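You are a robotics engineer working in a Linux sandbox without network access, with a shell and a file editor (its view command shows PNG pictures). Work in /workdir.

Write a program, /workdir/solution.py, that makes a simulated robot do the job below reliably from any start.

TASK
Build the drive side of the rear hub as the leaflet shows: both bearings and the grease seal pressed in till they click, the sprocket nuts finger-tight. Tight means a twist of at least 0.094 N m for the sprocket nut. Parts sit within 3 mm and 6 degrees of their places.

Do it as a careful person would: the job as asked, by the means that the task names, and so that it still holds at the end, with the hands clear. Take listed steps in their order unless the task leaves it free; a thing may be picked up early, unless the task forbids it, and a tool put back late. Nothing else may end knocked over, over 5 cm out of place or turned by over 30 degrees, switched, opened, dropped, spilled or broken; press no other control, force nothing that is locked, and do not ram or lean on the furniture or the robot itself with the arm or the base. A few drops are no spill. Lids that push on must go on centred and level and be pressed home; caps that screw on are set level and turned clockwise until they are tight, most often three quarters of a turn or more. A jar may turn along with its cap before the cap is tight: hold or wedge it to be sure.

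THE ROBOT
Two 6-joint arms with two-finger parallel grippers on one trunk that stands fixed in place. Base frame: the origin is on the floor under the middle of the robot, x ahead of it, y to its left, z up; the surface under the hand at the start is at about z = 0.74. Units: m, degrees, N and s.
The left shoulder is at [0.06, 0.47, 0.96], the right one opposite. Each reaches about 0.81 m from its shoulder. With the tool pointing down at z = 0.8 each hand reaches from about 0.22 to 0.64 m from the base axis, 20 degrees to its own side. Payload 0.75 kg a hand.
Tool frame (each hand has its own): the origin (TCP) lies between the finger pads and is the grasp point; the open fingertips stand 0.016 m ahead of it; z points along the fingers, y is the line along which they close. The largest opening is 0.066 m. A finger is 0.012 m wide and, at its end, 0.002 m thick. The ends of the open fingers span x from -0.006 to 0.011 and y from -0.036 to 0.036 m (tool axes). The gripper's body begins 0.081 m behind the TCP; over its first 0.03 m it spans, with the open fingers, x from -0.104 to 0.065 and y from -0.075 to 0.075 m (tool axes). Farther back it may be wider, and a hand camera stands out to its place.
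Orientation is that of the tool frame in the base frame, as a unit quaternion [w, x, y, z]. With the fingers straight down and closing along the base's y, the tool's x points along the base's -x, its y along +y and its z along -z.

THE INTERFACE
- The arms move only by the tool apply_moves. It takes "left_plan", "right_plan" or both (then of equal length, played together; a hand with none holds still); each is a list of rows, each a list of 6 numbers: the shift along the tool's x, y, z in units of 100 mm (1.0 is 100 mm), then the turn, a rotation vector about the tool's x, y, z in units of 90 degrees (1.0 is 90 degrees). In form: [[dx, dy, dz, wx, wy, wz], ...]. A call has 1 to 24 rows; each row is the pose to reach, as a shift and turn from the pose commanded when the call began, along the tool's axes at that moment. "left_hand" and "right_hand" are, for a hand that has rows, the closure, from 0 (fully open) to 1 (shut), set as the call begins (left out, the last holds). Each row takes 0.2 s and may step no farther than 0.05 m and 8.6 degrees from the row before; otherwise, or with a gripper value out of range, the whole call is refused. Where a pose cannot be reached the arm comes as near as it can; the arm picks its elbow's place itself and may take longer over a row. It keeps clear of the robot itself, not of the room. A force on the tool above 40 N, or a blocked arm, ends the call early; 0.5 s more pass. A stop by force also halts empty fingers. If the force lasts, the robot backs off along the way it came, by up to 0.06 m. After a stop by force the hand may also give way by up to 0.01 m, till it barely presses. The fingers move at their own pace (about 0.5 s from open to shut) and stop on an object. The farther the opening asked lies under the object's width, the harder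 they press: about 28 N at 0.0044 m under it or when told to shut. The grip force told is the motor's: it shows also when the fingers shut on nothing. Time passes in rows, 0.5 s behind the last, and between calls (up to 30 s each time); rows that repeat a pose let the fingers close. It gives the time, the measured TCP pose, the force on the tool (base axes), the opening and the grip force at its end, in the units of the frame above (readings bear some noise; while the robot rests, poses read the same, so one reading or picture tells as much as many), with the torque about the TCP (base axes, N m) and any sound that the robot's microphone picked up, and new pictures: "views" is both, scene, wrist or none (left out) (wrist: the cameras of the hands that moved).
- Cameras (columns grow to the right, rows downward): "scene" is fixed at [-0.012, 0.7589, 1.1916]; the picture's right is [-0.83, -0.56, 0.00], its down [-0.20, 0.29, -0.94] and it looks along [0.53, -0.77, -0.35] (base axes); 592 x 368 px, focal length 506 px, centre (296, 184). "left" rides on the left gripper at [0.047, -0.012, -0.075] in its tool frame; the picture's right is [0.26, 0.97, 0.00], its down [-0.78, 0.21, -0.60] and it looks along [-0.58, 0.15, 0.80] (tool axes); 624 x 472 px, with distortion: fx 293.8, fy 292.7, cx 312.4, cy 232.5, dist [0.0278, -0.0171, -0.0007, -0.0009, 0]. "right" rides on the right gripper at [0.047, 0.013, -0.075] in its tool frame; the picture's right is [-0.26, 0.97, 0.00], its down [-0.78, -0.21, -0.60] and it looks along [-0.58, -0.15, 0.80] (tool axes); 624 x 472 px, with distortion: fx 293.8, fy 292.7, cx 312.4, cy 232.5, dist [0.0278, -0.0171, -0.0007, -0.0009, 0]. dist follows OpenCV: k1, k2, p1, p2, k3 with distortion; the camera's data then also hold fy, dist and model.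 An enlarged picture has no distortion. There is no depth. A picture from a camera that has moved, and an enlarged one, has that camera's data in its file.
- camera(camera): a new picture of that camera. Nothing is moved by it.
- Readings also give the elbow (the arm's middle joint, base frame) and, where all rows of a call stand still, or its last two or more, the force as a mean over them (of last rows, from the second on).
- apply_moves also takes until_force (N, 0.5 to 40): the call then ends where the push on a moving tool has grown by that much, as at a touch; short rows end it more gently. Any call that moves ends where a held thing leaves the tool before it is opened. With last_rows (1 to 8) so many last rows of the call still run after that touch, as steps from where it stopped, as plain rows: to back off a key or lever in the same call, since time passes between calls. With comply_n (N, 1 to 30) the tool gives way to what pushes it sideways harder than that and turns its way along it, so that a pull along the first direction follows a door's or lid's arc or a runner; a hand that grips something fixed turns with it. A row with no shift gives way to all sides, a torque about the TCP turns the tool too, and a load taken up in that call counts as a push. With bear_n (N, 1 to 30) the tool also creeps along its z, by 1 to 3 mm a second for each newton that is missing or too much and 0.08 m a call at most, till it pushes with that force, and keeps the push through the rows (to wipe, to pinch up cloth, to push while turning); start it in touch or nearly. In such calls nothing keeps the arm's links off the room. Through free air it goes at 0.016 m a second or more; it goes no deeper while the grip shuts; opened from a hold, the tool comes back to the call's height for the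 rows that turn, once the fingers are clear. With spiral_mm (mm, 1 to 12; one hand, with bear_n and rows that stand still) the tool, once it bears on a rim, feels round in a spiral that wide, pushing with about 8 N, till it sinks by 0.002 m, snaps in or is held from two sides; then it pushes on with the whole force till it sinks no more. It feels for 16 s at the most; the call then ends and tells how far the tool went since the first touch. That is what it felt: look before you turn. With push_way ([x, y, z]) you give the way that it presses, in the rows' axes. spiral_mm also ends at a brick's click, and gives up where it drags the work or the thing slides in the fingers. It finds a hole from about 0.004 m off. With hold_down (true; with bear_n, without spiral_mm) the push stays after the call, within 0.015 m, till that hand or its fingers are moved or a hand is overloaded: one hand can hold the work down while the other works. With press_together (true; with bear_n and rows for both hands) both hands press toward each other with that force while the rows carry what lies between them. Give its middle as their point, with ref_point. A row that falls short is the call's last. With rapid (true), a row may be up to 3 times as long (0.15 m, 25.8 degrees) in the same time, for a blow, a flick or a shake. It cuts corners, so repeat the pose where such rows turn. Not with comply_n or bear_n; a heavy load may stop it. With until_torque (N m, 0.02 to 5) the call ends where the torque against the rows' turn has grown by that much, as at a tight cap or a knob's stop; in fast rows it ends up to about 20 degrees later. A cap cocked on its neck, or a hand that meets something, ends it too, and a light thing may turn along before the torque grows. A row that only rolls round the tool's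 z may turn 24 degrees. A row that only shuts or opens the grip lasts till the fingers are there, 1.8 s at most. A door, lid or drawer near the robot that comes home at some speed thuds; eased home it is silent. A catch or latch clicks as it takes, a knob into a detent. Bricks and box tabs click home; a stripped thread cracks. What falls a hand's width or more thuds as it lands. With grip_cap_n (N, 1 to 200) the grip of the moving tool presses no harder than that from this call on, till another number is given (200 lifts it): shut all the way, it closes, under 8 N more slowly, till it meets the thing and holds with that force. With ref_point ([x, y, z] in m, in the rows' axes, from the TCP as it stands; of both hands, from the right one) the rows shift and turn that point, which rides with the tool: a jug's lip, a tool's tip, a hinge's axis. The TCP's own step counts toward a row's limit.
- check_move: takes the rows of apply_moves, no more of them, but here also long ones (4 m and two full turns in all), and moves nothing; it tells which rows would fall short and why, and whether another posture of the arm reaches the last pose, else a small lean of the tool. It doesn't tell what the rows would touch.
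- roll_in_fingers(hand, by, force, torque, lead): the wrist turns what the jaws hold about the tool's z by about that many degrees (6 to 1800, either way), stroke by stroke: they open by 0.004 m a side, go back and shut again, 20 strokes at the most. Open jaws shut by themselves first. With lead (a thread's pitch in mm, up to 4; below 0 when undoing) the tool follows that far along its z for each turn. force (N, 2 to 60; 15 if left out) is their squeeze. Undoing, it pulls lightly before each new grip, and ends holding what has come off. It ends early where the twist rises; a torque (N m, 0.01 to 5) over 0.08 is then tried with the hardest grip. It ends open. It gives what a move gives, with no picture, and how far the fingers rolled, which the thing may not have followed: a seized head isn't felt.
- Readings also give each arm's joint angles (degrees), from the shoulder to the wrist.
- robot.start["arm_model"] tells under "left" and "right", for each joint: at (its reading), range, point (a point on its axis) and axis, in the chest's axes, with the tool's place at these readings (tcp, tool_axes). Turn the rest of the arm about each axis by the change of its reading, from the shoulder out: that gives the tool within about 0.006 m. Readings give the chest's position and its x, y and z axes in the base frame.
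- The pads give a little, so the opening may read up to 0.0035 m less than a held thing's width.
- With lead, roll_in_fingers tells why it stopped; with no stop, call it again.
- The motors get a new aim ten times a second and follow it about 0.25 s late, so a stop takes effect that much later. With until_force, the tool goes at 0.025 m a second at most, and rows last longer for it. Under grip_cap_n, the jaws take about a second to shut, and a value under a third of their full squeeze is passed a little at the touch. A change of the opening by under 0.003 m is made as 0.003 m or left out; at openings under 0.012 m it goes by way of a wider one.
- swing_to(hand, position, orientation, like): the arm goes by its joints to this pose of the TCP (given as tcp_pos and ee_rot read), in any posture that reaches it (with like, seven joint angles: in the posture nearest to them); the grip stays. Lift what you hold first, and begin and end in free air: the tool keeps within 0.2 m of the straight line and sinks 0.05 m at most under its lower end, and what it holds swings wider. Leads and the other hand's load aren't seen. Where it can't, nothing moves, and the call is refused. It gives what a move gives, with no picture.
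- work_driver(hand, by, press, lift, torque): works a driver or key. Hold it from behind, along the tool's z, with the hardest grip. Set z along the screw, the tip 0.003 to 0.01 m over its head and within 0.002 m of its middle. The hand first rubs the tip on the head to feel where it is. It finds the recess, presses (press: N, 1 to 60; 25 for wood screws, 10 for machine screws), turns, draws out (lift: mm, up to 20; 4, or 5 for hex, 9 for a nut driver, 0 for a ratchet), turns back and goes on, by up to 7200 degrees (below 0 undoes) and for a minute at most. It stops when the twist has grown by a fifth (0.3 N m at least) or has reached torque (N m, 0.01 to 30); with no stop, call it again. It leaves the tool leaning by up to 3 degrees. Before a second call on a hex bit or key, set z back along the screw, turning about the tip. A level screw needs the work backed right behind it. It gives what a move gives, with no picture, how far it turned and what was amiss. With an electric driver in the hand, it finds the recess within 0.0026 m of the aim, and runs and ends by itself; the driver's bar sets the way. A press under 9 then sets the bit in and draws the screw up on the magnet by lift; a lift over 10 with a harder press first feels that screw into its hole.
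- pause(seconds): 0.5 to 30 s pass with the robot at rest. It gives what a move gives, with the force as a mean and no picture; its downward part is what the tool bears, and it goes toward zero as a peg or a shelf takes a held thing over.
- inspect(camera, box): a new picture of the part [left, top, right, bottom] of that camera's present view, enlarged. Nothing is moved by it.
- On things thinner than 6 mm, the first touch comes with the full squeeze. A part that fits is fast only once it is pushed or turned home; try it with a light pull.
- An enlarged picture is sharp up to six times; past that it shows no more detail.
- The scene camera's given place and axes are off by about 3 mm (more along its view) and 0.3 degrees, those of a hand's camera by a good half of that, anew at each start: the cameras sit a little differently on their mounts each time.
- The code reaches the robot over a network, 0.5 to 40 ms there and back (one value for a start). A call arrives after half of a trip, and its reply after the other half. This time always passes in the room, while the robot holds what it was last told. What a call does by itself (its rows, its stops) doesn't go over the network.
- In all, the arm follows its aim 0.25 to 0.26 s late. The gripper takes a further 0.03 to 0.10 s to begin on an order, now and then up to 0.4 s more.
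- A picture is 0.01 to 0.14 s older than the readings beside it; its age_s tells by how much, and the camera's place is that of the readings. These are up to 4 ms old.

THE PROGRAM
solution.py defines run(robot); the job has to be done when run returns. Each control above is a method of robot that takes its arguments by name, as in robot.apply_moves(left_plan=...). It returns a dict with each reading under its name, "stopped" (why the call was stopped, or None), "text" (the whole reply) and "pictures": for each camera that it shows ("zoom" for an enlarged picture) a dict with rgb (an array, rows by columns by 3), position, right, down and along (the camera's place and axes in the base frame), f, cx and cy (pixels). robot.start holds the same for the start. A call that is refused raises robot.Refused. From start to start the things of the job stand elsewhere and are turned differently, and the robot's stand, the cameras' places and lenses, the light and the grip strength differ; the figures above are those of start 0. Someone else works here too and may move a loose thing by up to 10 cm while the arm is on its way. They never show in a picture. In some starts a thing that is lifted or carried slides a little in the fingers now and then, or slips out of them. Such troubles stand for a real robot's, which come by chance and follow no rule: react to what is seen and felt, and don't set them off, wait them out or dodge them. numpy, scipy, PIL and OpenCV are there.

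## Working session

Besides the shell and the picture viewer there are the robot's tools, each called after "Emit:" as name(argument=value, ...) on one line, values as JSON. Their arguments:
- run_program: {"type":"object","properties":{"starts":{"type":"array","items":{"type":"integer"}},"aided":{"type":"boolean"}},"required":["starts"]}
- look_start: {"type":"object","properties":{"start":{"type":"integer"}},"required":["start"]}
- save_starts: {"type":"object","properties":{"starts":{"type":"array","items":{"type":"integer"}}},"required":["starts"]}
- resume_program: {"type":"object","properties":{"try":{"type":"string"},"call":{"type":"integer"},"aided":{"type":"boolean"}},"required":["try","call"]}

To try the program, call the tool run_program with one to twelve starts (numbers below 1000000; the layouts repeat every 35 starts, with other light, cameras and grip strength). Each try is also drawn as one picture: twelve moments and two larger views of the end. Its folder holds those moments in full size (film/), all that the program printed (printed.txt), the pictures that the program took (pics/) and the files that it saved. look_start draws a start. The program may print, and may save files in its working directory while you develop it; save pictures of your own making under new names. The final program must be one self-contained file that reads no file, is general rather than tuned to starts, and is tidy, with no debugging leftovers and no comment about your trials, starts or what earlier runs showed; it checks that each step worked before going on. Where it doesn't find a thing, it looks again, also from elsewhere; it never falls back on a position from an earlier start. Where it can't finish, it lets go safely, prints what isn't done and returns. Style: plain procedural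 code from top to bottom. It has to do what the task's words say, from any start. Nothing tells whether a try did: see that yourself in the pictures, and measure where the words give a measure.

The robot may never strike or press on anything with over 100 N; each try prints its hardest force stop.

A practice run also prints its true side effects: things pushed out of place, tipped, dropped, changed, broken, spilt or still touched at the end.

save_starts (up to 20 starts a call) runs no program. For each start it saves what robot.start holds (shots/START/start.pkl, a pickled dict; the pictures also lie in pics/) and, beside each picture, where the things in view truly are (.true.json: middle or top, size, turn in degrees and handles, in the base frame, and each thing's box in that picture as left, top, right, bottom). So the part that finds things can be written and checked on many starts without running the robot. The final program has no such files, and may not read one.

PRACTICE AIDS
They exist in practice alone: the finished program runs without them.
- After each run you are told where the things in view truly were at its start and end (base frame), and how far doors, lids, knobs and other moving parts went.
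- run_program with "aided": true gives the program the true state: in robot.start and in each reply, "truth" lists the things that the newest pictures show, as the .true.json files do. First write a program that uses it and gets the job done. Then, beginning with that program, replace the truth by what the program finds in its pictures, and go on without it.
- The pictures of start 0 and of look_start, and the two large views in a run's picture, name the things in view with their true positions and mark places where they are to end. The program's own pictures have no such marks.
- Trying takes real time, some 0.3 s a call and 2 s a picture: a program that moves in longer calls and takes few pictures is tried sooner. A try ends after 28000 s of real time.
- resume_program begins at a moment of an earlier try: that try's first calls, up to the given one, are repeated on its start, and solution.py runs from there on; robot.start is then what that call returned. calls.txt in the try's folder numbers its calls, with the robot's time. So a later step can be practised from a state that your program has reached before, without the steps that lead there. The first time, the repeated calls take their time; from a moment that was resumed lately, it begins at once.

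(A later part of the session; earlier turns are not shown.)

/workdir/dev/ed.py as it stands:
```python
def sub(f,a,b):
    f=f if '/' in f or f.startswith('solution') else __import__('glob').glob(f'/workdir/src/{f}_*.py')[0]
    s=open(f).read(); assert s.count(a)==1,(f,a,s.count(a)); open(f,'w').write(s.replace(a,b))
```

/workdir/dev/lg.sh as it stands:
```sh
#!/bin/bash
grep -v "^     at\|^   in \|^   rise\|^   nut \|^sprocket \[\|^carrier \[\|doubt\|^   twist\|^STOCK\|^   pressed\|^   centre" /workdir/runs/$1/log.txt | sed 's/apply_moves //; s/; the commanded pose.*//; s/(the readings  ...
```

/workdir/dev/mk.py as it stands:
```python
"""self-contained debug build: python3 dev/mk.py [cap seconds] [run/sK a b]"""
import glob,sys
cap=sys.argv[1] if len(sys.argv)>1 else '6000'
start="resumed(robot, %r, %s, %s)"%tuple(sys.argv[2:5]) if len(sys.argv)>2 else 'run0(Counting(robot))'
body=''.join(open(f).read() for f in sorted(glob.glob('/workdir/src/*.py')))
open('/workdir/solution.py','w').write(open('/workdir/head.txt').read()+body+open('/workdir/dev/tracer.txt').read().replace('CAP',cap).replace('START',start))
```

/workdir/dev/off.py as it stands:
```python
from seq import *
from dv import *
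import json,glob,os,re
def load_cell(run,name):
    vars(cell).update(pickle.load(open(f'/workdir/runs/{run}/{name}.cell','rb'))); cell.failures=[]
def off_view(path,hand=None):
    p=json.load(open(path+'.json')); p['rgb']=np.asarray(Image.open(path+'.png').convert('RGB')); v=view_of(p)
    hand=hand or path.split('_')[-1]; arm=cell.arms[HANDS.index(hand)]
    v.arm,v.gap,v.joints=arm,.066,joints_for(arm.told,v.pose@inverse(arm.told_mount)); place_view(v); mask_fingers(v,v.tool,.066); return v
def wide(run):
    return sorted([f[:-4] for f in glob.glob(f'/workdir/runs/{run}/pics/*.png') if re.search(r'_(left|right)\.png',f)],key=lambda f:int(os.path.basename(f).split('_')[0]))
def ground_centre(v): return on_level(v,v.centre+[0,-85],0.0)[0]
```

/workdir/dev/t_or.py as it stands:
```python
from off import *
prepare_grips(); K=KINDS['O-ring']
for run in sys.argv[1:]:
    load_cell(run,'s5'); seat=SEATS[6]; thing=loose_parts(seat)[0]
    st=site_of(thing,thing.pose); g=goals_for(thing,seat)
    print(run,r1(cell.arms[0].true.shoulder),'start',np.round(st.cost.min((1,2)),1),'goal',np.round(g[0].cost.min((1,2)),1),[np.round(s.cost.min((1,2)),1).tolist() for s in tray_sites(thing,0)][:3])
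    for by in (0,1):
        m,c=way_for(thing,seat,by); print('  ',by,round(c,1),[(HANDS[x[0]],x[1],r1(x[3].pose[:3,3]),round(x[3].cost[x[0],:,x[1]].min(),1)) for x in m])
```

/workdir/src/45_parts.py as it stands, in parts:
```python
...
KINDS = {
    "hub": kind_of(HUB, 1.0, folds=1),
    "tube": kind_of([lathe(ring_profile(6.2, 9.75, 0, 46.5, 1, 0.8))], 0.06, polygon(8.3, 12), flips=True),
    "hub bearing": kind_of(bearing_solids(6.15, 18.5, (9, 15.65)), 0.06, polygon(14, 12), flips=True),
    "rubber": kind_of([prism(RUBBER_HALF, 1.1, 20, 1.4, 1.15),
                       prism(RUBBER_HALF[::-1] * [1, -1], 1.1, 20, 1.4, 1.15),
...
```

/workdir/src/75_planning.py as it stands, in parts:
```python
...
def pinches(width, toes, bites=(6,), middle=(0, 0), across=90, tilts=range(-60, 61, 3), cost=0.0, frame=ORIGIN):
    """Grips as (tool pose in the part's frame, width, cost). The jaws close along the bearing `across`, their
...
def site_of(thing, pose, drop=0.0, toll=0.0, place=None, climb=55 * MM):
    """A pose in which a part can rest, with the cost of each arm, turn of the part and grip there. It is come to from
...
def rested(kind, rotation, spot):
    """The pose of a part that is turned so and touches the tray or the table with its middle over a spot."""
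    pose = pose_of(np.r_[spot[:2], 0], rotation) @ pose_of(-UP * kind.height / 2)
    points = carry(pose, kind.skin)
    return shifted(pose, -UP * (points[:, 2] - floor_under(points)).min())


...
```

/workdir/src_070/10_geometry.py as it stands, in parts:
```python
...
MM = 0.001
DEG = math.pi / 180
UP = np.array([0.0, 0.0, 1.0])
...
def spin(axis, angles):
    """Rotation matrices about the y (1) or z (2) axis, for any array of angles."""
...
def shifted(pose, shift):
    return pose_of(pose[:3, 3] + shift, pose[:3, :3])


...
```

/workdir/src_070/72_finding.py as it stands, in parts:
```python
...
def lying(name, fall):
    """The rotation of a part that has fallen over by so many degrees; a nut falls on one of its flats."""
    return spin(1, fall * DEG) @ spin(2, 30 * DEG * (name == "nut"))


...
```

```bash
cd /workdir/dev; export OMP_NUM_THREADS=1; timeout 500 python3 t_or.py 070_start31 070_start26; cd ..; dev/lg.sh 070_start31 200 | grep -n -A14 "O-ring" | head -70
```

```text
070_start31 [-530.8, 520.6, 211.6] start [0.3 inf] goal [18.1  0.5] [[0.2, 0.2], [0.2, 1.0], [1.1, 0.2]]
   0 inf []
   1 inf []
070_start26 [-522.3, 511.3, 209.9] start [0.2 inf] goal [1.6 0.6] [[0.2, 0.2], [0.2, 0.3], [0.2, 0.2]]
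   0 13.8 [('left', 69, [0.0, 0.0, 80.0], 6.4)]
   1 13.8 [('left', 69, [0.0, 0.0, 80.0], 6.4)]
31:== free O-ring [72 300 16] ('left', (0.0526012274023675, 0.0)) None
32- !! 463 (left hand): LEFT
33: refound ['O-ring [72, 300, 17] t0 1.00'] call 470 f61
34:== free O-ring [72 300 17] ('left', (0.05259357724211669, 0.0)) ('left', ([-0.2, 1 , 0 ]), ([-17., 66., 48., -13., 44., -152]))
35: refound ['O-ring [69, 304, 17] t0 0.97'] call 482 f62
36:== free O-ring [69 304 17] ('left', (0.05248940675584449, 0.0)) None
37- !! 494 (left hand): LEFT
38: refound ['O-ring [68, 304, 18] t0 1.00'] call 501 f63
39:== free O-ring [68 304 18] ('left', (0.052583802180714234, 0.0)) ('left', ([-0.5, 0.9, 0 ]), ([-28., 69., 46., 35., 52., 109]))
40: refound ['O-ring [69, 306, 23] t12 0.76'] call 516 f64
41:== O-ring left [69 306 22] t 12 -> [0 0 80] t 0 cost 1.5 19.3
42- PICK FAILED 12.0 False
43: refound ['O-ring [69, 304, 20] t29 0.97'] call 543 f65
44:== O-ring left [70 303 19] t 29 -> [0 0 80] t 0 cost 2.1 20.0
45- !! 558 (left hand): LEFT
46- SET DOWN FAILED 0.0
47: refound ['O-ring [6, -3, 85] t14 0.86'] call 583 f67
48:== O-ring right [6 -2 83] t 14 -> [0 0 80] t 0 cost 1.6 2.7
49- PICK FAILED 12.2 False
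50: refound ['O-ring [8, -2, 85] t9 1.00'] call 598 f68
51:== O-ring right [7 -2 83] t 9 -> [0 0 80] t 0 cost 2.2 3.0
52: seen O-ring 0.98 173 [0.5 1.1 3.1 -7 2.2 0.1]
53: seen O-ring 1.0 166 [0.1 0.1 -0.3 -0.8 1.3 0 ]
54:DONE O-ring call 657 f85
55-== sleeve right [-194 -25 -3] t 34 -> [0 0 86] t 0 cost 0.2 0.7
56- seen sleeve 0.98 173 [-0 0.3 -0.2 0.1 0.2 0 ]
57-DONE sleeve call 680 f92
58-== carrier right [43 -204 0] t 0 -> [0 0 69] t 0 cost 0.5 0.8
59- seen carrier 0.94 945 [0.3 0 0 -0.3 0.1 -2.1]
60-DONE carrier call 713 f100
61-== carrier bearing right [81 -314 0] t 0 -> [0 0 89] t 0 cost 0.5 2.7
62- seen carrier bearing 0.95 369 [0.1 -0.3 1.7 0.1 -0.1 0 ]
63- !! 756 (right hand): FORCE 42 N 
64- seen carrier bearing 0.95 416 [-0 0.1 0.5 0.6 -0.1 -0 ]
65-DONE carrier bearing call 762 f111
66-== seal right [-202 -266 -4] t 16 -> [0 0 101] t 0 cost 0.2 1.6
67- seen seal 1.0 333 [0.1 -0 1.6 0.7 0.1 -0 ]
68- !! 802 heard: snap
```

```bash
cd /workdir; cat src/60_motion.py; cat src/30_hand_shape.py; grep -n "O-ring" src/45_parts.py src/20_shapes.py
```

```text
# ---------------------------------------------------------------- moving a soft arm

WIDEST = 66 * MM
STIFFNESS = np.array([0.75, 4.6, 3.96, 0.18, 0.65, 0.18]) / DEG
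LEAST_STEP = np.array([0.1, 0.25, 0.3, 0.35, 0.27, 0.2]) * DEG
STALL = 2.16 * DEG
cell = SimpleNamespace()


def command(name, **arguments):
    reply = getattr(cell.robot, name)(**arguments)
    take_readings(reply)
    return reply


def take_readings(reply):
    for arm in cell.arms:
        arm.joints, arm.read_mount = read_joints(arm, reply), None
        arm.gap = reply[arm.hand + "_finger_gap"]
        arm.wrench = np.r_[reply[arm.hand + "_wrist_force"], reply[arm.hand + "_wrist_torque"]]
        if reply["stopped"] and arm.hand in reply["stopped"]:
            arm.aim, arm.astray = read_pose(reply, arm.hand), True
        elif arm.hand + " hand out of reach" in reply["text"]:
            arm.aim, arm.astray = tool_at(arm.told, arm.joints - dead_band(arm, arm.joints)[0]), True
    cell.bumps += "force" in (reply["stopped"] or "")
    cell.clicks += any(line.startswith("heard") and ("snap" in line or "click" in line)
                       for line in reply["text"].splitlines())


def tool_of(arm, joints=None):
    """Where the tool truly is at these readings of the joints."""
    return tool_at(arm.true, arm.joints if joints is None else joints)


def dead_band(arm, joints):
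    """Middle and half width of the band in which each joint rests off its aim, from its sag and its friction."""
    elbow, wrist, tool, _ = links_of(arm.told, joints)
    load = -0.9 * sum(jacobian(arm.told, joints, point)[2] * (np.arange(6) < count) for point, count in (
        ((arm.told.shoulder + elbow) / 2, 2), ((elbow + wrist) / 2, 3), (wrist + 0.08 * tool[:3, 2], 6)))
    middle = np.array([0, 1.55, 0.9, 9.8, 1.3, 0]) * load * DEG
    if arm.held:
        weight = KINDS[arm.held.kind].mass * 9.81
        middle -= weight * jacobian(arm.told, joints, (tool @ arm.grasp)[:3, 3])[2] / STIFFNESS
    return middle + arm.bias, np.array([0.16, 0.2 + 0.5 * abs(middle[1]) / DEG, 0.36, 0.17, 0.19, 0.15]) * DEG


def strain_on(arm, joints, thing):
    """The shoulder's sag under the arm and a held thing. It rises ever slower as that nears STALL, and then no more."""
    elbow, wrist, tool, axes = links_of(arm.told, joints)
    elbow, wrist, tcp = (np.cross(point - arm.told.shoulder, axes[..., 1, :])[..., 2]
                         for point in (elbow, wrist, tool[..., :3, 3]))
    return 1.4 * DEG * (elbow + 1.1 * wrist + 0.4 * tcp) + (KINDS[thing.kind].mass if thing else 0) * 9.81 * tcp / STIFFNESS[1]


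def paced(arm, path):
    """The path with steps put in where the shoulder has to rise slowly. Where it can't rise, a small rise is left out,
    and with a larger one there is no path."""
    steps = [arm.joints]
    for joints in path:
        last, spare = steps[-1], STALL - strain_on(arm, steps[-1], arm.held)
        rise = max(0.0, last[1] - joints[1])
        if spare < 0 and rise > 2 * DEG:
            return []
        joints = joints + np.eye(6)[1] * rise * (spare < 0)
        steps += list(np.linspace(last, joints, 2 + int((last[1] - joints[1]).clip(0) / max(4 * spare, 0.3 * DEG)))[1:])
    return steps[1:]


def heavy(thing):
    return bool(thing) and KINDS[thing.kind].mass > 0.2


def rubs_hard(arm, joints):
    """Whether, under a heavy part, the friction of shoulder and elbow against each other would read as a force that
    comes near to stopping the arm."""
    torques = dead_band(arm, joints)[1] * STIFFNESS
    force = (torques[1] + 1.6 * torques[2]) / (arm.told.lengths[0] * math.sin(joints[2]))
    return heavy(arm.held) and force > 31


def staggered(arm, path):
    """The path with shoulder and elbow moving in turn, the rising one first, where they would rub too hard."""
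    steps = [arm.joints]
    for joints in path:
        move = joints - steps[-1]
        if move[1] * move[2] < 0 and rubs_hard(arm, joints):
            count = math.ceil(np.abs(move[1:3]).min() / (1.2 * DEG))
            for stair in np.linspace(steps[-1], joints, count + 1)[1:]:
                steps += [stair - np.r_[0, move[1:3].clip(0), 0, 0, 0] / count, stair]
        else:
            steps.append(joints)
    return steps[1:]


def spaced(arm, corners, pace):
    """Joint angles along a path, about `pace` apart at the tool; the first corner is left out."""
    path = []
    for start, end in zip(corners, corners[1:]):
        tools = tool_at(arm.told, start + np.linspace(0, 1, 9)[:, None] * (end - start))
        steps = np.array([step_between(a, b) for a, b in zip(tools, tools[1:])]) * 8
        count = math.ceil(max(np.linalg.norm(steps[:, :3], axis=1).max() / pace, 1e-3,
                              np.linalg.norm(steps[:, 3:], axis=1).max() / (7.8 * DEG)))
        path += [start + (end - start) * (k + 1) / count for k in range(count)]
    return path


def play(arm, aims, **options):
    """Send joint aims as rows, rounded as the robot rounds them, which keeps its aim known. Tells whether they all
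    ran. A warning that the held part is gone doesn't end the move, as a soft part also sets it off."""
    aims, warnings = list(aims), 0
    while aims:
        aims = spaced(arm, [joints_for(arm.told, arm.aim)] + aims, 46 * MM)
        part, aims, rows = np.array(aims[:24]), aims[24:], []
        for step in inverse(arm.aim) @ tool_at(arm.told, part):
            twist = np.round(turn_vector(step[:3, :3]) / (90 * DEG), 3)
            rotation = turn(twist * 90 * DEG)
            shift = np.round((step[:3, 3] + arm.told.lengths[2] * (rotation[:, 2] - step[:3, 2])) * 10, 3)
            rows.append(shift.tolist() + twist.tolist())
        arm.aim = arm.aim @ pose_of(shift / 10, rotation)
        reply = command("apply_moves", views="none", **{arm.hand + "_plan": rows}, **options)
        if "out of reach" in reply["text"]:
            return False
        if reply["stopped"]:
            warnings += 1
            if "left the tool" not in reply["stopped"] or warnings > 3:
                return False
            cell.mishaps.append(carry(tool_of(arm), TIP))
            aims = list(part[effort(arm, part + dead_band(arm, arm.joints)[0]).argmin():]) + aims
    return True


def follow(arm, path, free=True, load=0.0, **options):
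    """Take the joints along a path of readings, leading each through its dead band and by the give that a load
    (joint torques) causes. In free air, learn where the bands lie."""
    path, aims, previous = staggered(arm, paced(arm, path)) if free else paced(arm, path), [], arm.joints
    lead = joints_for(arm.told, arm.aim) - arm.joints + dead_band(arm, arm.joints)[0]
    for joints in path:
        middle, half = dead_band(arm, joints)
        way = (joints - previous) / (0.03 * DEG)
        lead = np.clip(lead, -half, half)
        lead = lead + np.minimum(np.abs(way), 1) * (np.sign(way) * half - lead)
        if free and lead[1] * lead[2] < 0 and rubs_hard(arm, joints):
            lead[1 + np.abs(way[1:3]).argmin()] = 0.0
        aims.append(joints - middle + lead + load / STIFFNESS)
        before, previous = previous, joints
    done = bool(aims) and play(arm, aims, **options)
    if done and free:
        middle, half = dead_band(arm, arm.joints)
        lag, moved = arm.joints - joints_for(arm.told, arm.aim) - middle, arm.joints - before
        slid = (np.abs(moved) > 0.4 * LEAST_STEP) & ((len(path) == 1) | (moved * way > 0) & (np.abs(way) > 1))
        arm.bias = arm.bias + 0.45 * (lag - np.where(slid, -np.sign(moved) * half, np.clip(lag, -half, half)))
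    return done


def miss_of(arm, goal, point):
    tool = tool_of(arm)
    return np.r_[carry(goal, point) - carry(tool, point), turn_vector(goal[:3, :3] @ tool[:3, :3].T)]


def correction(arm, goal, point):
    """Joint steps that mend a small miss. A joint sticks and then jumps, so as few as will do are used."""
    weights = 1 / np.r_[0.4 * MM, 0.4 * MM, 0.8 * MM, [0.6 * DEG] * 3]
    slopes = jacobian(arm.true, arm.joints, carry(tool_of(arm), point)) * weights[:, None]
    miss, choices = miss_of(arm, goal, point) * weights, []
    stalled = strain_on(arm, arm.joints, arm.held) > STALL
    for used in itertools.product((0, 1), repeat=6):
        chosen = slopes * used
        step = np.linalg.solve(chosen.T @ chosen + np.eye(6) / (2 * DEG) ** 2, chosen.T @ miss)
        step = np.sign(step) * np.maximum(np.abs(step), 0.8 * LEAST_STEP) * used
        if not (stalled and step[1] < 0):
            choices.append((((miss - slopes @ step) ** 2).sum() + ((0.35 * chosen * LEAST_STEP) ** 2).sum(), step))
    return min(choices, key=lambda choice: choice[0])[1]


def settle(arm, goal, point=(0, 0, 0.012), aside=0.7 * MM, along=1.2 * MM, about=1.5 * DEG, tries=8):
    """Close in on a pose until a point of the tool is within `aside` across and `along` in height, and the tool is
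    turned about the vertical by less than `about`."""
    for attempt in range(tries + 1):
        miss, slack = miss_of(arm, goal, point), 1 + 0.06 * attempt
        if (np.hypot(*miss[:2]) < aside * slack and abs(miss[2]) < along * slack and abs(miss[5]) < about * slack
                and np.linalg.norm(miss[3:]) < 1.5 * DEG):
            return True
        step = correction(arm, goal, point)
        step /= max(1.0, np.abs(step).max() / (6 * DEG))
        joints = np.clip(arm.joints + step, LOW_JOINTS - 3 * DEG, HIGH_JOINTS + np.array([3, 0, 3, 3, 3, 3]) * DEG)
        if attempt == tries or not follow(arm, [joints]):
            return False


def within_reach(arm, tool):
    """Joint readings for a pose, drawn in toward the shoulder if the arm is too short."""
    upper, lower, hand = arm.true.lengths
    reach = tool[:3, 3] - hand * tool[:3, 2] - arm.true.shoulder
    longest = upper ** 2 + lower ** 2 + 2 * upper * lower * math.cos(LOW_JOINTS[2] + arm.true.offsets[2])
    excess = max(0.0, math.hypot(*reach[:2]) - math.sqrt(longest - reach[2] ** 2))
    return np.clip(joints_for(arm.true, shifted(tool, -excess * heading(bearing_of(reach)))), LOW_JOINTS, HIGH_JOINTS)


def slide(arm, goal, pace=20 * MM, free=True, **options):
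    """Move the tool in a straight line."""
    start = tool_of(arm)
    step = step_between(start, goal)
    count = math.ceil(max(np.linalg.norm(step[:3]) / pace, np.linalg.norm(step[3:]) / (7 * DEG), 1e-3))
    path = [within_reach(arm, nudged(start, step * (k + 1) / count)) for k in range(count)]
    return follow(arm, path, free, **options)


def open_to(arm, gap):
    return {arm.hand + "_hand": float(np.clip(1 - gap / WIDEST, 0, 1))}


def grip(arm, gap, force=200):
    """Set the opening. With a capped force the jaws are slow, and get more time."""
    options = {arm.hand + "_plan": [[0] * 6], **open_to(arm, gap)}
    for _ in range(1 if force == 200 else 3):
        command("apply_moves", views="none", grip_cap_n=force, **options)


def off_trunk(arm, joints):
    """How far the hand's body is from the front of the robot's own trunk, taken as a plane that leans back."""
    reach = np.array([1, 0, 0.25]) @ tool_at(arm.told, joints)[:, :3]
    return (reach[:, :3] @ BODY_BALLS[:, :3].T + reach[:, 3:] - BODY_BALLS[:, 3]).min(1) - 0.386


def room_for(arm, joints, balls, bodies, enough=12 * MM, floor=True):
    """The clearance of the forearm and of balls that ride on the tool, for an array of joint readings."""
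    if len(joints) > 60:
        return np.concatenate([room_for(arm, part, balls, bodies, enough, floor) for part in np.array_split(joints, 2)])
    elbow, wrist, tools, _ = links_of(arm.true, joints)
    forearm = wrist[:, None] + np.array([0.15, 0.3, 0.45, 0.6])[:, None] * (elbow - wrist)[:, None]
    clouds = np.concatenate([balls[..., :3] @ np.swapaxes(tools[:, :3, :3], 1, 2) + tools[:, None, :3, 3], forearm], 1)
    radii = np.r_[balls.reshape((-1,) + balls.shape[-2:])[0, :, 3], [38 * MM] * 4]
    room = np.minimum(clearance(clouds, radii, bodies, enough), off_trunk(arm, joints))
    return np.minimum(room, (clouds[..., 2] - radii - floor_under(clouds, 1 * MM)).min(1)) if floor else room


def moving_balls(arm):
    balls = hand_cloud(arm.gap)
    if arm.held:
        points = carry(arm.grasp, KINDS[arm.held.kind].skin)
        balls = np.vstack([balls, np.c_[points, np.zeros(len(points))]])
    return balls


def raised(arm, path, rises):
    """The joint readings of a path with the tool so much higher."""
    return np.array([within_reach(arm, shifted(tool, UP * rise)) if abs(rise) > 0.1 * MM else joints
                     for joints, tool, rise in zip(path, tool_of(arm, path), rises)])


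def low_levels(arm, path, levels, balls, bodies):
    """New levels for the lowest point of hand and part along a path, which keep low over the things there."""
    lowest, left = np.full(len(path), 0.2), np.arange(1, len(path) - 1)
    lowest[[0, -1]] = levels[[0, -1]]
    for level in np.arange(26, 200, 12) * MM:
        if len(left):
            clear = room_for(arm, raised(arm, path[left], level - levels[left]), balls, bodies, 24 * MM) > 23 * MM
            lowest[left[clear]], left = level, left[~clear]
    places = tool_of(arm, path)[:, :2, 3]
    apart = np.linalg.norm(places[:, None] - places, axis=2)
    return (lowest - 1.5 * apart).max(1)


def route(arm, goal):
    """The corners of a path to these joint readings that leads over everything in between. A part is carried low, as
    it may be dropped, unless the arm has to lift it early."""
    balls, bodies = moving_balls(arm), obstacles(arm.held)
    needed = min(20 * MM, room_for(arm, np.array([arm.joints, goal]), balls, bodies, 20 * MM).min()) - 1 * MM
    straight = np.array([arm.joints] + spaced(arm, [arm.joints, goal], (25 if arm.held else 40) * MM))
    upward = tool_of(arm, straight)[:, 2]
    levels = (upward[:, :3] @ balls[:, :3].T + upward[:, 3:] - balls[:, 3]).min(1)
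    choices = [np.maximum(levels, TABLE + level * MM) for level in (0, 50, 80, 120, 150, 180, 210, 240)]
    if arm.held and strain_on(arm, straight, arm.held).max() < 0.85 * STALL:
        choices.insert(0, low_levels(arm, straight, levels, balls, bodies))
    for choice in choices:
        corners = [arm.joints, *raised(arm, straight, choice - levels), goal]
        corners = [joints for k, joints in enumerate(corners) if k == 0 or np.abs(joints - corners[k - 1]).max() > 1e-9]
        path = np.array(spaced(arm, corners, 15 * MM) + [goal])
        away = np.minimum(*(np.linalg.norm((tool_of(arm, path) - tool_of(arm, end))[:, :3, 3], axis=1)
                            for end in (arm.joints, goal)))
        if np.all(room_for(arm, path, balls, bodies, 20 * MM) > np.minimum(needed + 0.2 * away, 19 * MM)):
            break
    return corners


def travel(arm, goal, **options):
    """Take the arm to these joint readings; after a stop it rises and goes on slowly, and does so more often under a
    heavy part, which makes its own friction stop it. Tells whether it got there."""
    arm.parked = False
    arm.bias = arm.bias * (arm.astray or np.abs(goal - arm.joints).max() < 20 * DEG)
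    for pace in [42 * MM] + [15 * MM] * (7 if heavy(arm.held) else 1):
        if follow(arm, spaced(arm, route(arm, goal), pace) + [goal], **options):
            return True
        slide(arm, shifted(tool_of(arm), UP * 25 * MM), pace=8 * MM)
    return False


def park(arm):
    """Fold the arm away on its own side; a swing there also makes its aim known again."""
    joints = np.array([-8 * np.sign(arm.told.shoulder[1]), -8, 95, 0, 85, np.clip(arm.joints[5] / DEG, -150, 150)]) * DEG
    travel(arm, joints)
    arm.parked = True
    if arm.astray:
        tool = tool_at(arm.told, joints)
        position, (x, y, z, w) = np.round(tool[:3, 3], 3), np.round(Rotation.from_matrix(tool[:3, :3]).as_quat(), 3)
        command("swing_to", hand=arm.hand, position=position.tolist(), orientation=[float(v) for v in (w, x, y, z)])
        arm.aim = pose_of(position, Rotation.from_quat([x, y, z, w]).as_matrix())
        arm.bias, arm.astray = np.zeros(6), False


def take_turn(arm):
    for other in cell.arms:
        if other is not arm and not other.parked:
            park(other)


# Cross-sections of a finger in the tool's frame: z, least x, most x, inner y, outer y (from the finger's tip).
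FINGER = np.array([(16, -3.5, 8.5, 0, 2), (0, -8, 12, 1, 8.5), (-20, -14.5, 16, 3, 16.5), (-36, -20, 20, 4.5, 23),
                   (-43, -23, 26, 5.2, 25), (-52, -25, 28, 6, 26), (-72, -22, 22, 4, 25)]) * MM


def finger_sections(gap):
    """The corners of those cross-sections, by finger, section and corner."""
    return np.array([[[(x, side * (gap / 2 + y), z) for x in (x0, x1) for y in (y0, y1)]
                      for z, x0, x1, y0, y1 in FINGER] for side in (-1, 1)])


def mask_fingers(view, tool, gap):
    margin = 2 * round(view.focal[0] * 0.008) + 1
    for finger in pixels_of(view, carry(tool, finger_sections(gap))):
        for near, far in zip(finger, finger[1:]):
            hull = cv2.convexHull(np.round(np.clip(np.vstack([near, far]), -9000, 9000)).astype(np.int32))
            cv2.fillConvexPoly(view.blind, hull, 1)
            cv2.polylines(view.blind, [hull], True, 1, margin)


def hand_balls():
    """Balls (x, y, z, radius) that fill one finger, measured from its tip's inner face, and the hand's body."""
    finger = []
    for z in np.array([16, 13.5, 11, 8, 4, 0, -5, -10, -16, -22, -29, -36, -43, -52, -62, -72]) * MM:
        x0, x1, y0, y1 = (np.interp(-z, -FINGER[:, 0], column) for column in FINGER.T[1:])
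        finger += [(x, y, z, max(0.0, -0.04 * z)) for x in np.linspace(x0, x1, 5) for y in (y0, y1)]
    body = [(x, y, z, 13) for x in (-16, 16) for y in np.linspace(-67, 67, 9) for z in (-86, -102)]
    body += [(56, y, -85, 18) for y in (-13, 0, 13)]
    body += [(x, y, z, 14) for x, z in ((-58, -118), (-75, -113), (-92, -108), (-102, -121)) for y in (-14, 0, 14)]
    body += [(0, 0, z, 45) for z in (-135, -170, -205)]
    return np.array(finger), np.array(body) * MM


FINGER_BALLS, BODY_BALLS = hand_balls()


def hand_cloud(gap):
    """The balls of the whole hand, for one opening or an array of them."""
    finger = FINGER_BALLS + np.multiply.outer(gap, [[0, 0.5, 0, 0]])
    return np.concatenate([finger, finger * [1, -1, 1, 1], BODY_BALLS + 0 * finger[..., :1, :]], -2)
src/45_parts.py:48:    "O-ring": kind_of([cord_ring(25, 1.5)], 0.002, polygon(25.5, 16), flips=True),
```

```bash
cd /workdir; cat src/45_parts.py; grep -n "DONE" runs/070_start31/log.txt; grep -h "O-ring" runs/0[56]*/log.txt runs/07*/log.txt | grep "==" | awk '{print $1,$2,$3,$4,$5,$6,$7,$8}' | sort | uniq -c | sort -rn | head -40
```

```text
# ---------------------------------------------------------------- the hub, its tray and the parts

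HUB = [lathe([(0, 50), (6, 50), (6, 127.5), (4.5, 129), (0, 129)]),
       lathe([(10.3, 19.5), (75, 19.5), (75, 22.5), (62.5, 22.5), (62.5, 53), (75, 53), (75, 56), (65, 56), (65, 83.3),
              (64.3, 84), (60.1, 84), (58.9, 82.8), (58.9, 61), (29, 61), (29, 79), (28, 80), (23, 80), (23, 85.4),
              (22.3, 86.1), (19.7, 86.1), (18.7, 85.1), (18.7, 74), (11.3, 74), (10.3, 73)]),
       prism(rectangle(-95, 95, -85, 85), 0, 9.7, spacing=4.1)]
HUB += [prism(rectangle(27, 61, -3.05, 3.05, (45 + 90 * k) * DEG), 61, 81, spacing=2.3, bevel=1.5) for k in range(4)]
SLAB = [prism(rectangle(-189.8, 119.8, -389.9, 389.9), -9, 0, spacing=3.1)]
TRAY = [prism(rectangle(-189.8, 119.8, y, y + 11.5), 0, 19.3, spacing=3.1) for y in (378.4, -389.9)]
TRAY += [lathe([(0, 0), (25.5, 0), (25.5, 14.2), (22.5, 14.2), (22.5, 16), (0, 16)], 70, 300)]
PROP = np.array([-107, -270])
PROPS = [lathe([(31, 0), (48, 0), (48, 9.8), (31, 9.8)], *PROP)]
TABLE = -9 * MM
TABLE_EDGE = -232 * MM
STUDS = [50 * heading(k * 90 * DEG)[:2] for k in range(4)]
RUBBER_HALF = np.array([(-13.55, 3.6), (14, 3.6), (11.9, 15.9), (7.4, 27.1), (0, 37.9), (-13.55, 24.8)])
TEETH = [(radius * heading((k + share) * 2 * math.pi / 34))[:2] for k in range(34)
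         for share, radius in ((-0.08, 72.2), (0.08, 72.2), (0.3, 65.5), (0.5, 64.5), (0.7, 65.5))]


def bearing_solids(inner, outer, shield):
    return [lathe([(inner + 0.7, 0), (shield[0], 0), (shield[1], 0), (outer - 0.8, 0), (outer, 0.8), (outer, 11.2),
                   (outer - 0.8, 12), (shield[1], 12), (shield[0], 12), (inner + 0.7, 12), (inner, 11.3), (inner, 0.7)])]


def kind_of(solids, mass, spots=((0, 0),), top=None, folds=0, flips=False):
    """`spots` are places on a part's top for a fingertip to push on, and `folds` is the number of turns about its
    axis that leave it the same, 0 for a round one."""
    points = np.vstack([solid.points for solid in solids])
    skin = points[np.unique(np.round(points / (2.5 * MM)), axis=0, return_index=True)[1]]
    height, radius = points[:, 2].max(), np.hypot(*points.T[:2]).max()
    return SimpleNamespace(solids=solids, mass=mass, folds=folds, flips=flips, skin=skin, height=height, radius=radius,
                           reach=math.hypot(radius, height / 2),
                           spots=np.c_[np.array(spots) * MM, np.full(len(spots), top * MM if top else height)])


KINDS = {
    "hub": kind_of(HUB, 1.0, folds=1),
    "tube": kind_of([lathe(ring_profile(6.2, 9.75, 0, 46.5, 1, 0.8))], 0.06, polygon(8.3, 12), flips=True),
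    "hub bearing": kind_of(bearing_solids(6.15, 18.5, (9, 15.65)), 0.06, polygon(14, 12), flips=True),
    "rubber": kind_of([prism(RUBBER_HALF, 1.1, 20, 1.4, 1.15),
                       prism(RUBBER_HALF[::-1] * [1, -1], 1.1, 20, 1.4, 1.15),
                       prism(rectangle(-12.2, 12.6, -3.6, 3.6), 0, 4.6)], 0.03,
                      [(x, side * y) for x, y in ((-8, 11), (7, 10), (-8, 22), (2, 25)) for side in (-1, 1)], folds=1),
    "O-ring": kind_of([cord_ring(25, 1.5)], 0.002, polygon(25.5, 16), flips=True),
    "sleeve": kind_of([lathe([(6.65, 0), (11.2, 0), (11.5, 0.3), (11.5, 2.5), (8.3, 2.5), (8.3, 13.7), (7.5, 14.5),
                              (6.65, 14.5), (6.25, 14.1), (6.25, 0.4)])], 0.015, polygon(7.6, 12)),
    "carrier": kind_of([lathe([(16, 17.3), (62.5, 17.3), (62.5, 20.6), (61.5, 21.6), (26.9, 21.6), (26.9, 38.2),
                               (26.4, 38.7), (20.2, 38.7), (20.2, 19.7), (16, 19.7)])]
                       + [lathe([(0, 21.6), (3.8, 21.6), (3.8, 39.2), (3, 40), (0, 40)], *stud) for stud in STUDS]
                       + [prism(rectangle(32, 57, -3, 3, k * 90 * DEG), 0, 17.3, spacing=4) for k in range(4)], 0.25,
                       polygon(50, 8, 22.5 * DEG), 21.6, folds=4),
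    "carrier bearing": kind_of(bearing_solids(8.55, 20, (11.2, 17.35)), 0.065, polygon(14.5, 12), flips=True),
    "seal": kind_of([lathe(ring_profile(12.4, 20, 0, 7.7, 1.2, 0.4))], 0.008, polygon(16.5, 12), flips=True),
    "collar": kind_of([lathe(ring_profile(6.2, 12, 0, 20, 1, 1))], 0.05, polygon(9.3, 12), flips=True),
    "sprocket": kind_of([prism(TEETH, 0, 5.9, spacing=3.7, holes=[polygon(27.7, 40)] + [
        polygon(4.4, 12, middle=stud) for stud in STUDS] + [
        polygon(11.3, 24, middle=49 * heading((45 + k * 90) * DEG)[:2]) for k in range(4)])], 0.45,
                        polygon(58, 8, 20 * DEG), folds=2),
    "nut": kind_of([lathe([(4.3, 0), (8.15, 0), (8.15, 1.2), (4.3, 1.2)]),
                    prism(polygon(7.5, 6), 1.2, 10, 0.9, holes=[polygon(4.3, 20)])], 0.008, folds=6),
    "driver": kind_of([lathe([(0, 0), (18, 0), (18, 51), (21, 51), (21, 60), (19, 62), (0, 62)])], 0.08),
}
# A nut's thin flange doesn't keep it from lying level on one of its flats.
KINDS["nut"].skin = KINDS["nut"].skin[np.hypot(*KINDS["nut"].skin.T[:2]) < 7.6 * MM]


def middle_of(kind, pose):
    return carry(pose, UP * KINDS[kind].height / 2)


def obstacles(*ignored):
    return [(TRAY + PROPS, ORIGIN)] + [(KINDS[thing.kind].solids, thing.pose) for thing in cell.things
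                                       if not any(thing is other for other in ignored)]


def floor_under(points, margin=0.0):
    """The height of the tray or the table under each point."""
    corners = SLAB[0].corners
    inside = (points[..., :2] > corners.min(0) - margin) & (points[..., :2] < corners.max(0) + margin)
    return np.where(inside.all(-1), 0.0, TABLE)
8:DONE tube sim 330 real 1084 call 156 f7
18:DONE hub bearing sim 422 real 1161 call 224 f20
25:DONE rubber sim 505 real 1230 call 284 f30
32:DONE rubber sim 586 real 1296 call 339 f40
39:DONE rubber sim 672 real 1370 call 395 f50
46:DONE rubber sim 752 real 1435 call 448 f60
75:DONE O-ring sim 1048 real 1760 call 657 f85
80:DONE sleeve sim 1079 real 1797 call 680 f92
85:DONE carrier sim 1141 real 1857 call 713 f100
94:DONE carrier bearing sim 1198 real 1933 call 762 f111
102:DONE seal sim 1251 real 1987 call 807 f122
107:DONE collar sim 1294 real 2033 call 838 f130
115:DONE sprocket sim 1358 real 2088 call 903 f147
135:DONE nut sim 1633 real 2516 call 1054 f155
157:DONE nut sim 1903 real 2919 call 1213 f163
183:DONE nut sim 2309 real 3568 call 1396 f172
203:DONE nut sim 2572 real 4070 call 1553 f180
     11 == O-ring left [ 71. 300. 14.] t
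     11 == O-ring left [ 70. 300. 14.] t
      5 == O-ring left [ 70. 301. 14.] t
      3 == O-ring left [ 72. 301. 14.] t
      3 == O-ring left [ 72. 300. 14.] t
      3 == O-ring left [ 70. 300. 13.] t
      2 == O-ring left [ 69. 300. 14.] t
      1 == free O-ring [ 72. 300. 17.] ('left',
      1 == free O-ring [ 72. 300. 16.] ('left',
      1 == free O-ring [ 69. 304. 17.] ('left',
      1 == free O-ring [ 68. 304. 18.] ('left',
      1 == O-ring right [ 7. -2. 83.] t
      1 == O-ring right [ 6. -2. 83.] t
      1 == O-ring right [ 1. -1. 87.] t
      1 == O-ring left [-1. 1. 86.] t 0
      1 == O-ring left [ 70. 303. 19.] t
      1 == O-ring left [ 70. 299. 15.] t
      1 == O-ring left [ 70. 299. 14.] t
      1 == O-ring left [ 70. 299. 13.] t
      1 == O-ring left [ 69. 306. 22.] t
      1 == O-ring left [ 69. 298. 14.] t
      1 == O-ring left [ 31. 111. 1.] t
      1 == O-ring left [ 1. -1. 86.] t
```

```bash
cd /workdir; grep -l "O-ring left \[ 31. 111" runs/*/log.txt; f=$(grep -l "O-ring left \[ 31. 111" runs/*/log.txt | head -1); grep -n -B12 -A12 "O-ring left \[ 31. 111" $f | cut -c1-200
```

```text
runs/069_start48/log.txt
67-   seen O-ring 0.82 152 [-0.9 -1.5  5.7  0.8 -0.5  0. ]
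68-   pressed 17 [ 1.1 -0.2 -2.4  0.3 -0.5 -0.4]
69-   seen O-ring 0.77 148 [-1.6 -0.8  5.6  0.3 -0.5 -0. ]
70-   pressed 19 [ 1.5  0.8  2.8 -0.3  0.2  0.7]
71-   seen O-ring 0.8 152 [-1.3  0.8  5.6 -0.4 -0.2  0. ]
72-   NOT HOME
73-== O-ring left [-1.  1. 86.] t 0 -> [ 0.  0. 80.] t 0 cost 1.1 1.6 tilt 20 20 w 4.0 rise 6
74-   PICK FAILED 11.9 False
75-   doubt rubber 0.61 [-45. 139.  11.] -> rubber 0.35 [-40. 137.  11.]
76-   doubt rubber 0.57 [-45. 139.  11.] -> rubber 0.34 [-40. 137.  10.]
77-   doubt O-ring 0.73 [ 31. 111.   2.] -> O-ring 0.58 [ 32. 113.   2.]
78-   refound ['O-ring [30.5, 110.6, 2.1] t1 0.73'] sim 0 real 3497 call 865
79:== O-ring left [ 31. 111.   1.] t 1 -> [ 0.  0. 80.] t 0 cost 1.7 3.0 tilt 35 36 w 4.0 rise 8
80-   in [ 1.2 -0.  -0.2] [-1.6 -1.4  0.2] 1.5
81-   in [ 0.3 -0.5  0. ] [-0.7 -1.   0.4] 1.5
82-   rise 8.4 6.5
83-   seen O-ring 1.0 21 [-1.6 -2.  -2.8  0.7 -1.1  0. ]
84-   pressed 7 [ 0.3  1.1  3.1  0.1 -0.  -0.2]
85-   seen O-ring 1.0 80 [-6.5 -2.4  3.9  0.6 -1.6 -0. ]
86-   pressed 9 [ 3.5  5.   1.9 -0.5  0.   0.7]
87-   seen O-ring 0.76 203 [-4.  -2.1  6.7 -9.1 -4.1  0.1]
88-   pressed 11 [-0.   0.7  2.1 -0.3  0.3  0.1]
89-   seen O-ring 0.82 177 [-1.3 -6.5  5.1  2.4 -1.1 -0. ]
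90-   pressed 13 [-0.3 -0.  -3.8  0.1 -0.1 -0.1]
91-   seen O-ring 0.99 90 [ 0.3  0.1 -0.4 -1.   1.7 -0. ]
```

```bash
cd /workdir/dev; export OMP_NUM_THREADS=1; cat > /tmp/e.py <<'E'
from ed import sub
sub('75','''return (pinches(4, (1,), (3,), middle=(0, 25), tilts=range(-45, 46, 3), cost=1)''','''return (pinches(4, (1.6,), (3,), middle=(0, 25), tilts=range(-45, 46, 3), cost=1)''')
sub('75','''    """Sites on free spots of the tray for a part that is tipped over by so many degrees."""
    kind, on_side = KINDS[thing.kind], fall % 180 != 0
    yaws = range(0, 360, 30) if on_side else range(0, 360 // kind.folds, 20) if kind.folds else [0]
    return [site_of(thing, rested(kind, spin(2, yaw * DEG) @ lying(thing.kind, fall), spot), toll=1.0 * on_side)
            for spot in free_spots(thing, 5 if on_side else 10) for yaw in yaws]
''','''    """Sites on free spots of the tray for a part that is tipped over by so many degrees. The O-ring is let go a little
    above, as a finger may stand out below it."""
    kind, on_side, above = KINDS[thing.kind], fall % 180 != 0, UP * 5 * MM * (thing.kind == "O-ring")
    yaws = range(0, 360, 30) if on_side else range(0, 360 // kind.folds, 20) if kind.folds else [0]
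    return [site_of(thing, shifted(rested(kind, spin(2, yaw * DEG) @ lying(thing.kind, fall), spot), above), toll=1.0 * on_side)
            for spot in free_spots(thing, 5 if on_side else 10) for yaw in yaws]
''')
E
cp /tmp/e.py e_tmp.py; python3 e_tmp.py; rm e_tmp.py; cd ..; python3 dev/mk.py 1500 070_start31/s5 6 7; cd dev; timeout 500 python3 t_or.py 070_start31 070_start26 070_start20
```

```text
070_start31 [-530.8, 520.6, 211.6] start [0.3 inf] goal [18.2  0.5] [[0.2, 0.2], [0.2, 1.0], [1.1, 0.2]]
   0 inf []
   1 15.6 [('left', 63, [-155.5, 24.4, 5.0], 1.0), ('right', 62, [0.0, 0.0, 80.0], 2.1)]
070_start26 [-522.3, 511.3, 209.9] start [0.2 inf] goal [1.6 0.6] [[0.2, 0.2], [0.2, 0.3], [0.2, 0.2]]
   0 13.8 [('left', 69, [0.0, 0.0, 80.0], 6.4)]
   1 13.8 [('left', 69, [0.0, 0.0, 80.0], 6.4)]
070_start20 [-468.3, 420.8, 212.5] start [0.2 inf] goal [0.3 0.9] [[0.2, 0.2], [0.2, 0.2], [0.2, 0.2]]
   0 10.0 [('left', 67, [0.0, 0.0, 80.0], 2.8)]
   1 10.0 [('left', 67, [0.0, 0.0, 80.0], 2.8)]
```

Emit:
resume_program(try="070_start31", call=448)

```text
start 31: the program ran to its end; ended at 875 s after 93 calls; force stops 0; side effects: none; picture: runs/074_start31/film.png
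truly, at the start (base frame, m): distance tube middle [0.458, -0.021, 0.772], turned -151.0 degrees; sealing ring middle [0.65, 0.25, 0.765], turned -90.0 degrees; cush rubber middle [0.505, 0.097, 0.759], turned -74.0 degrees; cush rubber middle [0.545, 0.162, 0.759], turned -90.0 degrees; cush rubber middle [0.648, 0.14, 0.759], turned 39.0 degrees; cush rubber middle [0.52, 0.241, 0.759], turned 110.0 degrees; flanged sleeve middle [0.382, -0.075, 0.752], turned 173.0 degrees; sprocket carrier middle [0.623, -0.254, 0.769], turned -177.0 degrees; axle collar middle [0.378, 0.282, 0.754], turned -66.0 degrees; rear sprocket middle [0.473, -0.32, 0.762], turned -90.0 degrees; hub bearing middle [0.437, 0.193, 0.755], turned -160.0 degrees; carrier bearing middle [0.66, -0.365, 0.755], turned -90.0 degrees; grease seal middle [0.377, -0.317, 0.749], turned -113.0 degrees; sprocket nut middle [0.458, -0.074, 0.754], turned -176.0 degrees; sprocket nut middle [0.445, 0.025, 0.754], turned 127.0 degrees; sprocket nut middle [0.374, 0.067, 0.745], turned 23.0 degrees
truly, at the end (base frame, m): distance tube middle [0.58, -0.05, 0.798], turned -92.0 degrees; sealing ring middle [0.58, -0.05, 0.83], turned -145.0 degrees; cush rubber middle [0.535, -0.05, 0.819], turned -180.0 degrees; cush rubber middle [0.578, -0.095, 0.819], turned -92.0 degrees; cush rubber middle [0.625, -0.052, 0.819], turned -1.0 degrees; cush rubber middle [0.58, -0.005, 0.819], turned 89.0 degrees; flanged sleeve middle [0.382, -0.075, 0.752], turned 172.0 degrees; sprocket carrier middle [0.623, -0.254, 0.769], turned -177.0 degrees; axle collar middle [0.377, 0.282, 0.754], turned -66.0 degrees; rear sprocket middle [0.473, -0.32, 0.762], turned -90.0 degrees; hub bearing middle [0.58, -0.05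, 0.828], turned 45.0 degrees; carrier bearing middle [0.66, -0.365, 0.755], turned -90.0 degrees; grease seal middle [0.377, -0.317, 0.749], turned -114.0 degrees; sprocket nut middle [0.458, -0.074, 0.754], turned -176.0 degrees; sprocket nut middle [0.445, 0.025, 0.754], turned 127.0 degrees; sprocket nut middle [0.374, 0.067, 0.745], turned 23.0 degrees
real 115 done 1 | DONE O-ring sim 875 real 115 call 541 f37
```

```bash
cd /workdir; cut -c1-200 runs/074_start31/log.txt
```

```text
== O-ring left [ 72. 300.  14.] t 0 -> [-155.   24.    5.] t 0 cost 1.5 1.0 tilt 20 20 w 4.0 rise 0
   refound ['O-ring [-155, 23, 2] t0 1.00'] sim 791 real 34 call 476 f11
== O-ring right [-155.   23.    0.] t 0 -> [ 0.  0. 80.] t 0 cost 0.9 2.2 tilt 45 45 w 4.0 rise 6
   in [0.1 0.6 0.5] [-0.6  1.3 -0.1] 3.5
   in [-0.1  1.7 -0.7] [-0.3  0.6 -0.2] 3.5
   rise 7.5 4.5
   seen O-ring 0.81 90 [ -0.    1.9   0.2   0.  -10.6   0. ]
   pressed 7 [-1.1 -5.8  6.5 -1.7  0.2  0.4]
   seen O-ring 0.99 162 [-0.  -0.2 -0.3  0.2  0.1 -0. ]
DONE O-ring sim 875 real 115 call 541 f37
```

```bash
cd /workdir; dev/lg.sh 070_start27 220 | sed -n '/DONE seal/,/DONE collar/p'; grep -n "collar" runs/070_start27/fits.txt | head -80 | cut -c1-200
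```

```text
DONE seal call 551 f130
== collar left [-222 283 3] t 90 -> [-158 59 12] t 90 cost 0.3 1.3
 refound ['collar [-105, 1, 64] t75 0.63'] call 582 f133
== collar right [-115 1 62] t 75 -> [0 0 100] t 0 cost 1.0 3.5
 PICK FAILED 66.1 False
 refound ['collar [-149, -72, -150] t13 0.72'] call 609 f137
== free collar [-149 -72 -150] None None
 refound ['collar [-91, -4, 38] t76 0.70'] call 666 f137
== collar right [-101 -3 36] t 76 -> [0 0 100] t 0 cost 2.1 3.5
 PICK FAILED 66.1 False
 refound ['collar [-166, 52, 12] t90 0.80'] call 691 f141
== collar right [-174 47 12] t 90 -> [0 0 100] t 0 cost 1.9 2.0
 seen collar 0.99 178 [0.1 0.3 1.6 -0 -0 -0 ]
DONE collar call 718 f148
131:  f131 c554 see_resting collar share 0.90 n222 d [0.1, -0.5, 1.5] [-0.0, -0.0, -0.0]
132:  f132 c562 see_held collar share 0.83 n190 d [-0.1, -0.1, -0.2] [0.0, -0.1, 0.1]
133:  f133 c564 see_held collar share 0.76 n190 d [-0.0, -0.0, 0.0] [0.0, -0.0, 0.0]
134:  f134 c587 see_resting collar share 0.02 n243 d [2.4, -0.5, -0.9] [-0.1, -0.1, 1.1]
135:  f135 c587 see_resting collar share 0.03 n241 d [-3.0, 4.9, 2.4] [0.1, 1.3, -0.6]
136:  f136 c587 see_resting collar share 0.03 n242 d [-1.7, 3.7, 1.5] [0.1, 0.2, -1.4]
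137:  f137 c587 see_resting collar share 0.01 n240 d [-1.2, 4.9, 2.1] [0.1, 0.6, -1.2]
138:  f138 c668 see_resting collar share 0.11 n238 d [2.1, 2.2, 2.3] [-0.2, -0.5, 2.0]
139:  f139 c668 see_resting collar share 0.09 n240 d [2.8, 2.1, 1.3] [-0.1, 0.4, 1.1]
140:  f140 c668 see_resting collar share 0.11 n235 d [-2.9, 6.8, 0.1] [-0.2, -1.4, 3.8]
141:  f141 c668 see_resting collar share 0.14 n237 d [3.0, 1.7, 1.9] [0.1, -0.9, -1.5]
142:  f142 c694 see_resting collar share 0.87 n246 d [0.7, 2.1, 1.5] [-0.0, 0.0, 0.0]
143:  f143 c702 see_held collar share 0.93 n206 d [0.1, 0.4, -0.3] [-0.1, -0.0, 0.0]
145:  f145 c707 see_held collar share 0.96 n206 d [0.0, 0.0, 0.0] [0.1, -0.2, 0.0]
146:  f146 c712 see_held collar share 0.92 n205 d [-0.0, -0.0, 0.0] [-0.1, 0.3, 0.0]
148:  f148 c718 see_placed collar share 0.99 n178 d [0.1, 0.3, 1.6] [-0.0, -0.0, -0.0]
```

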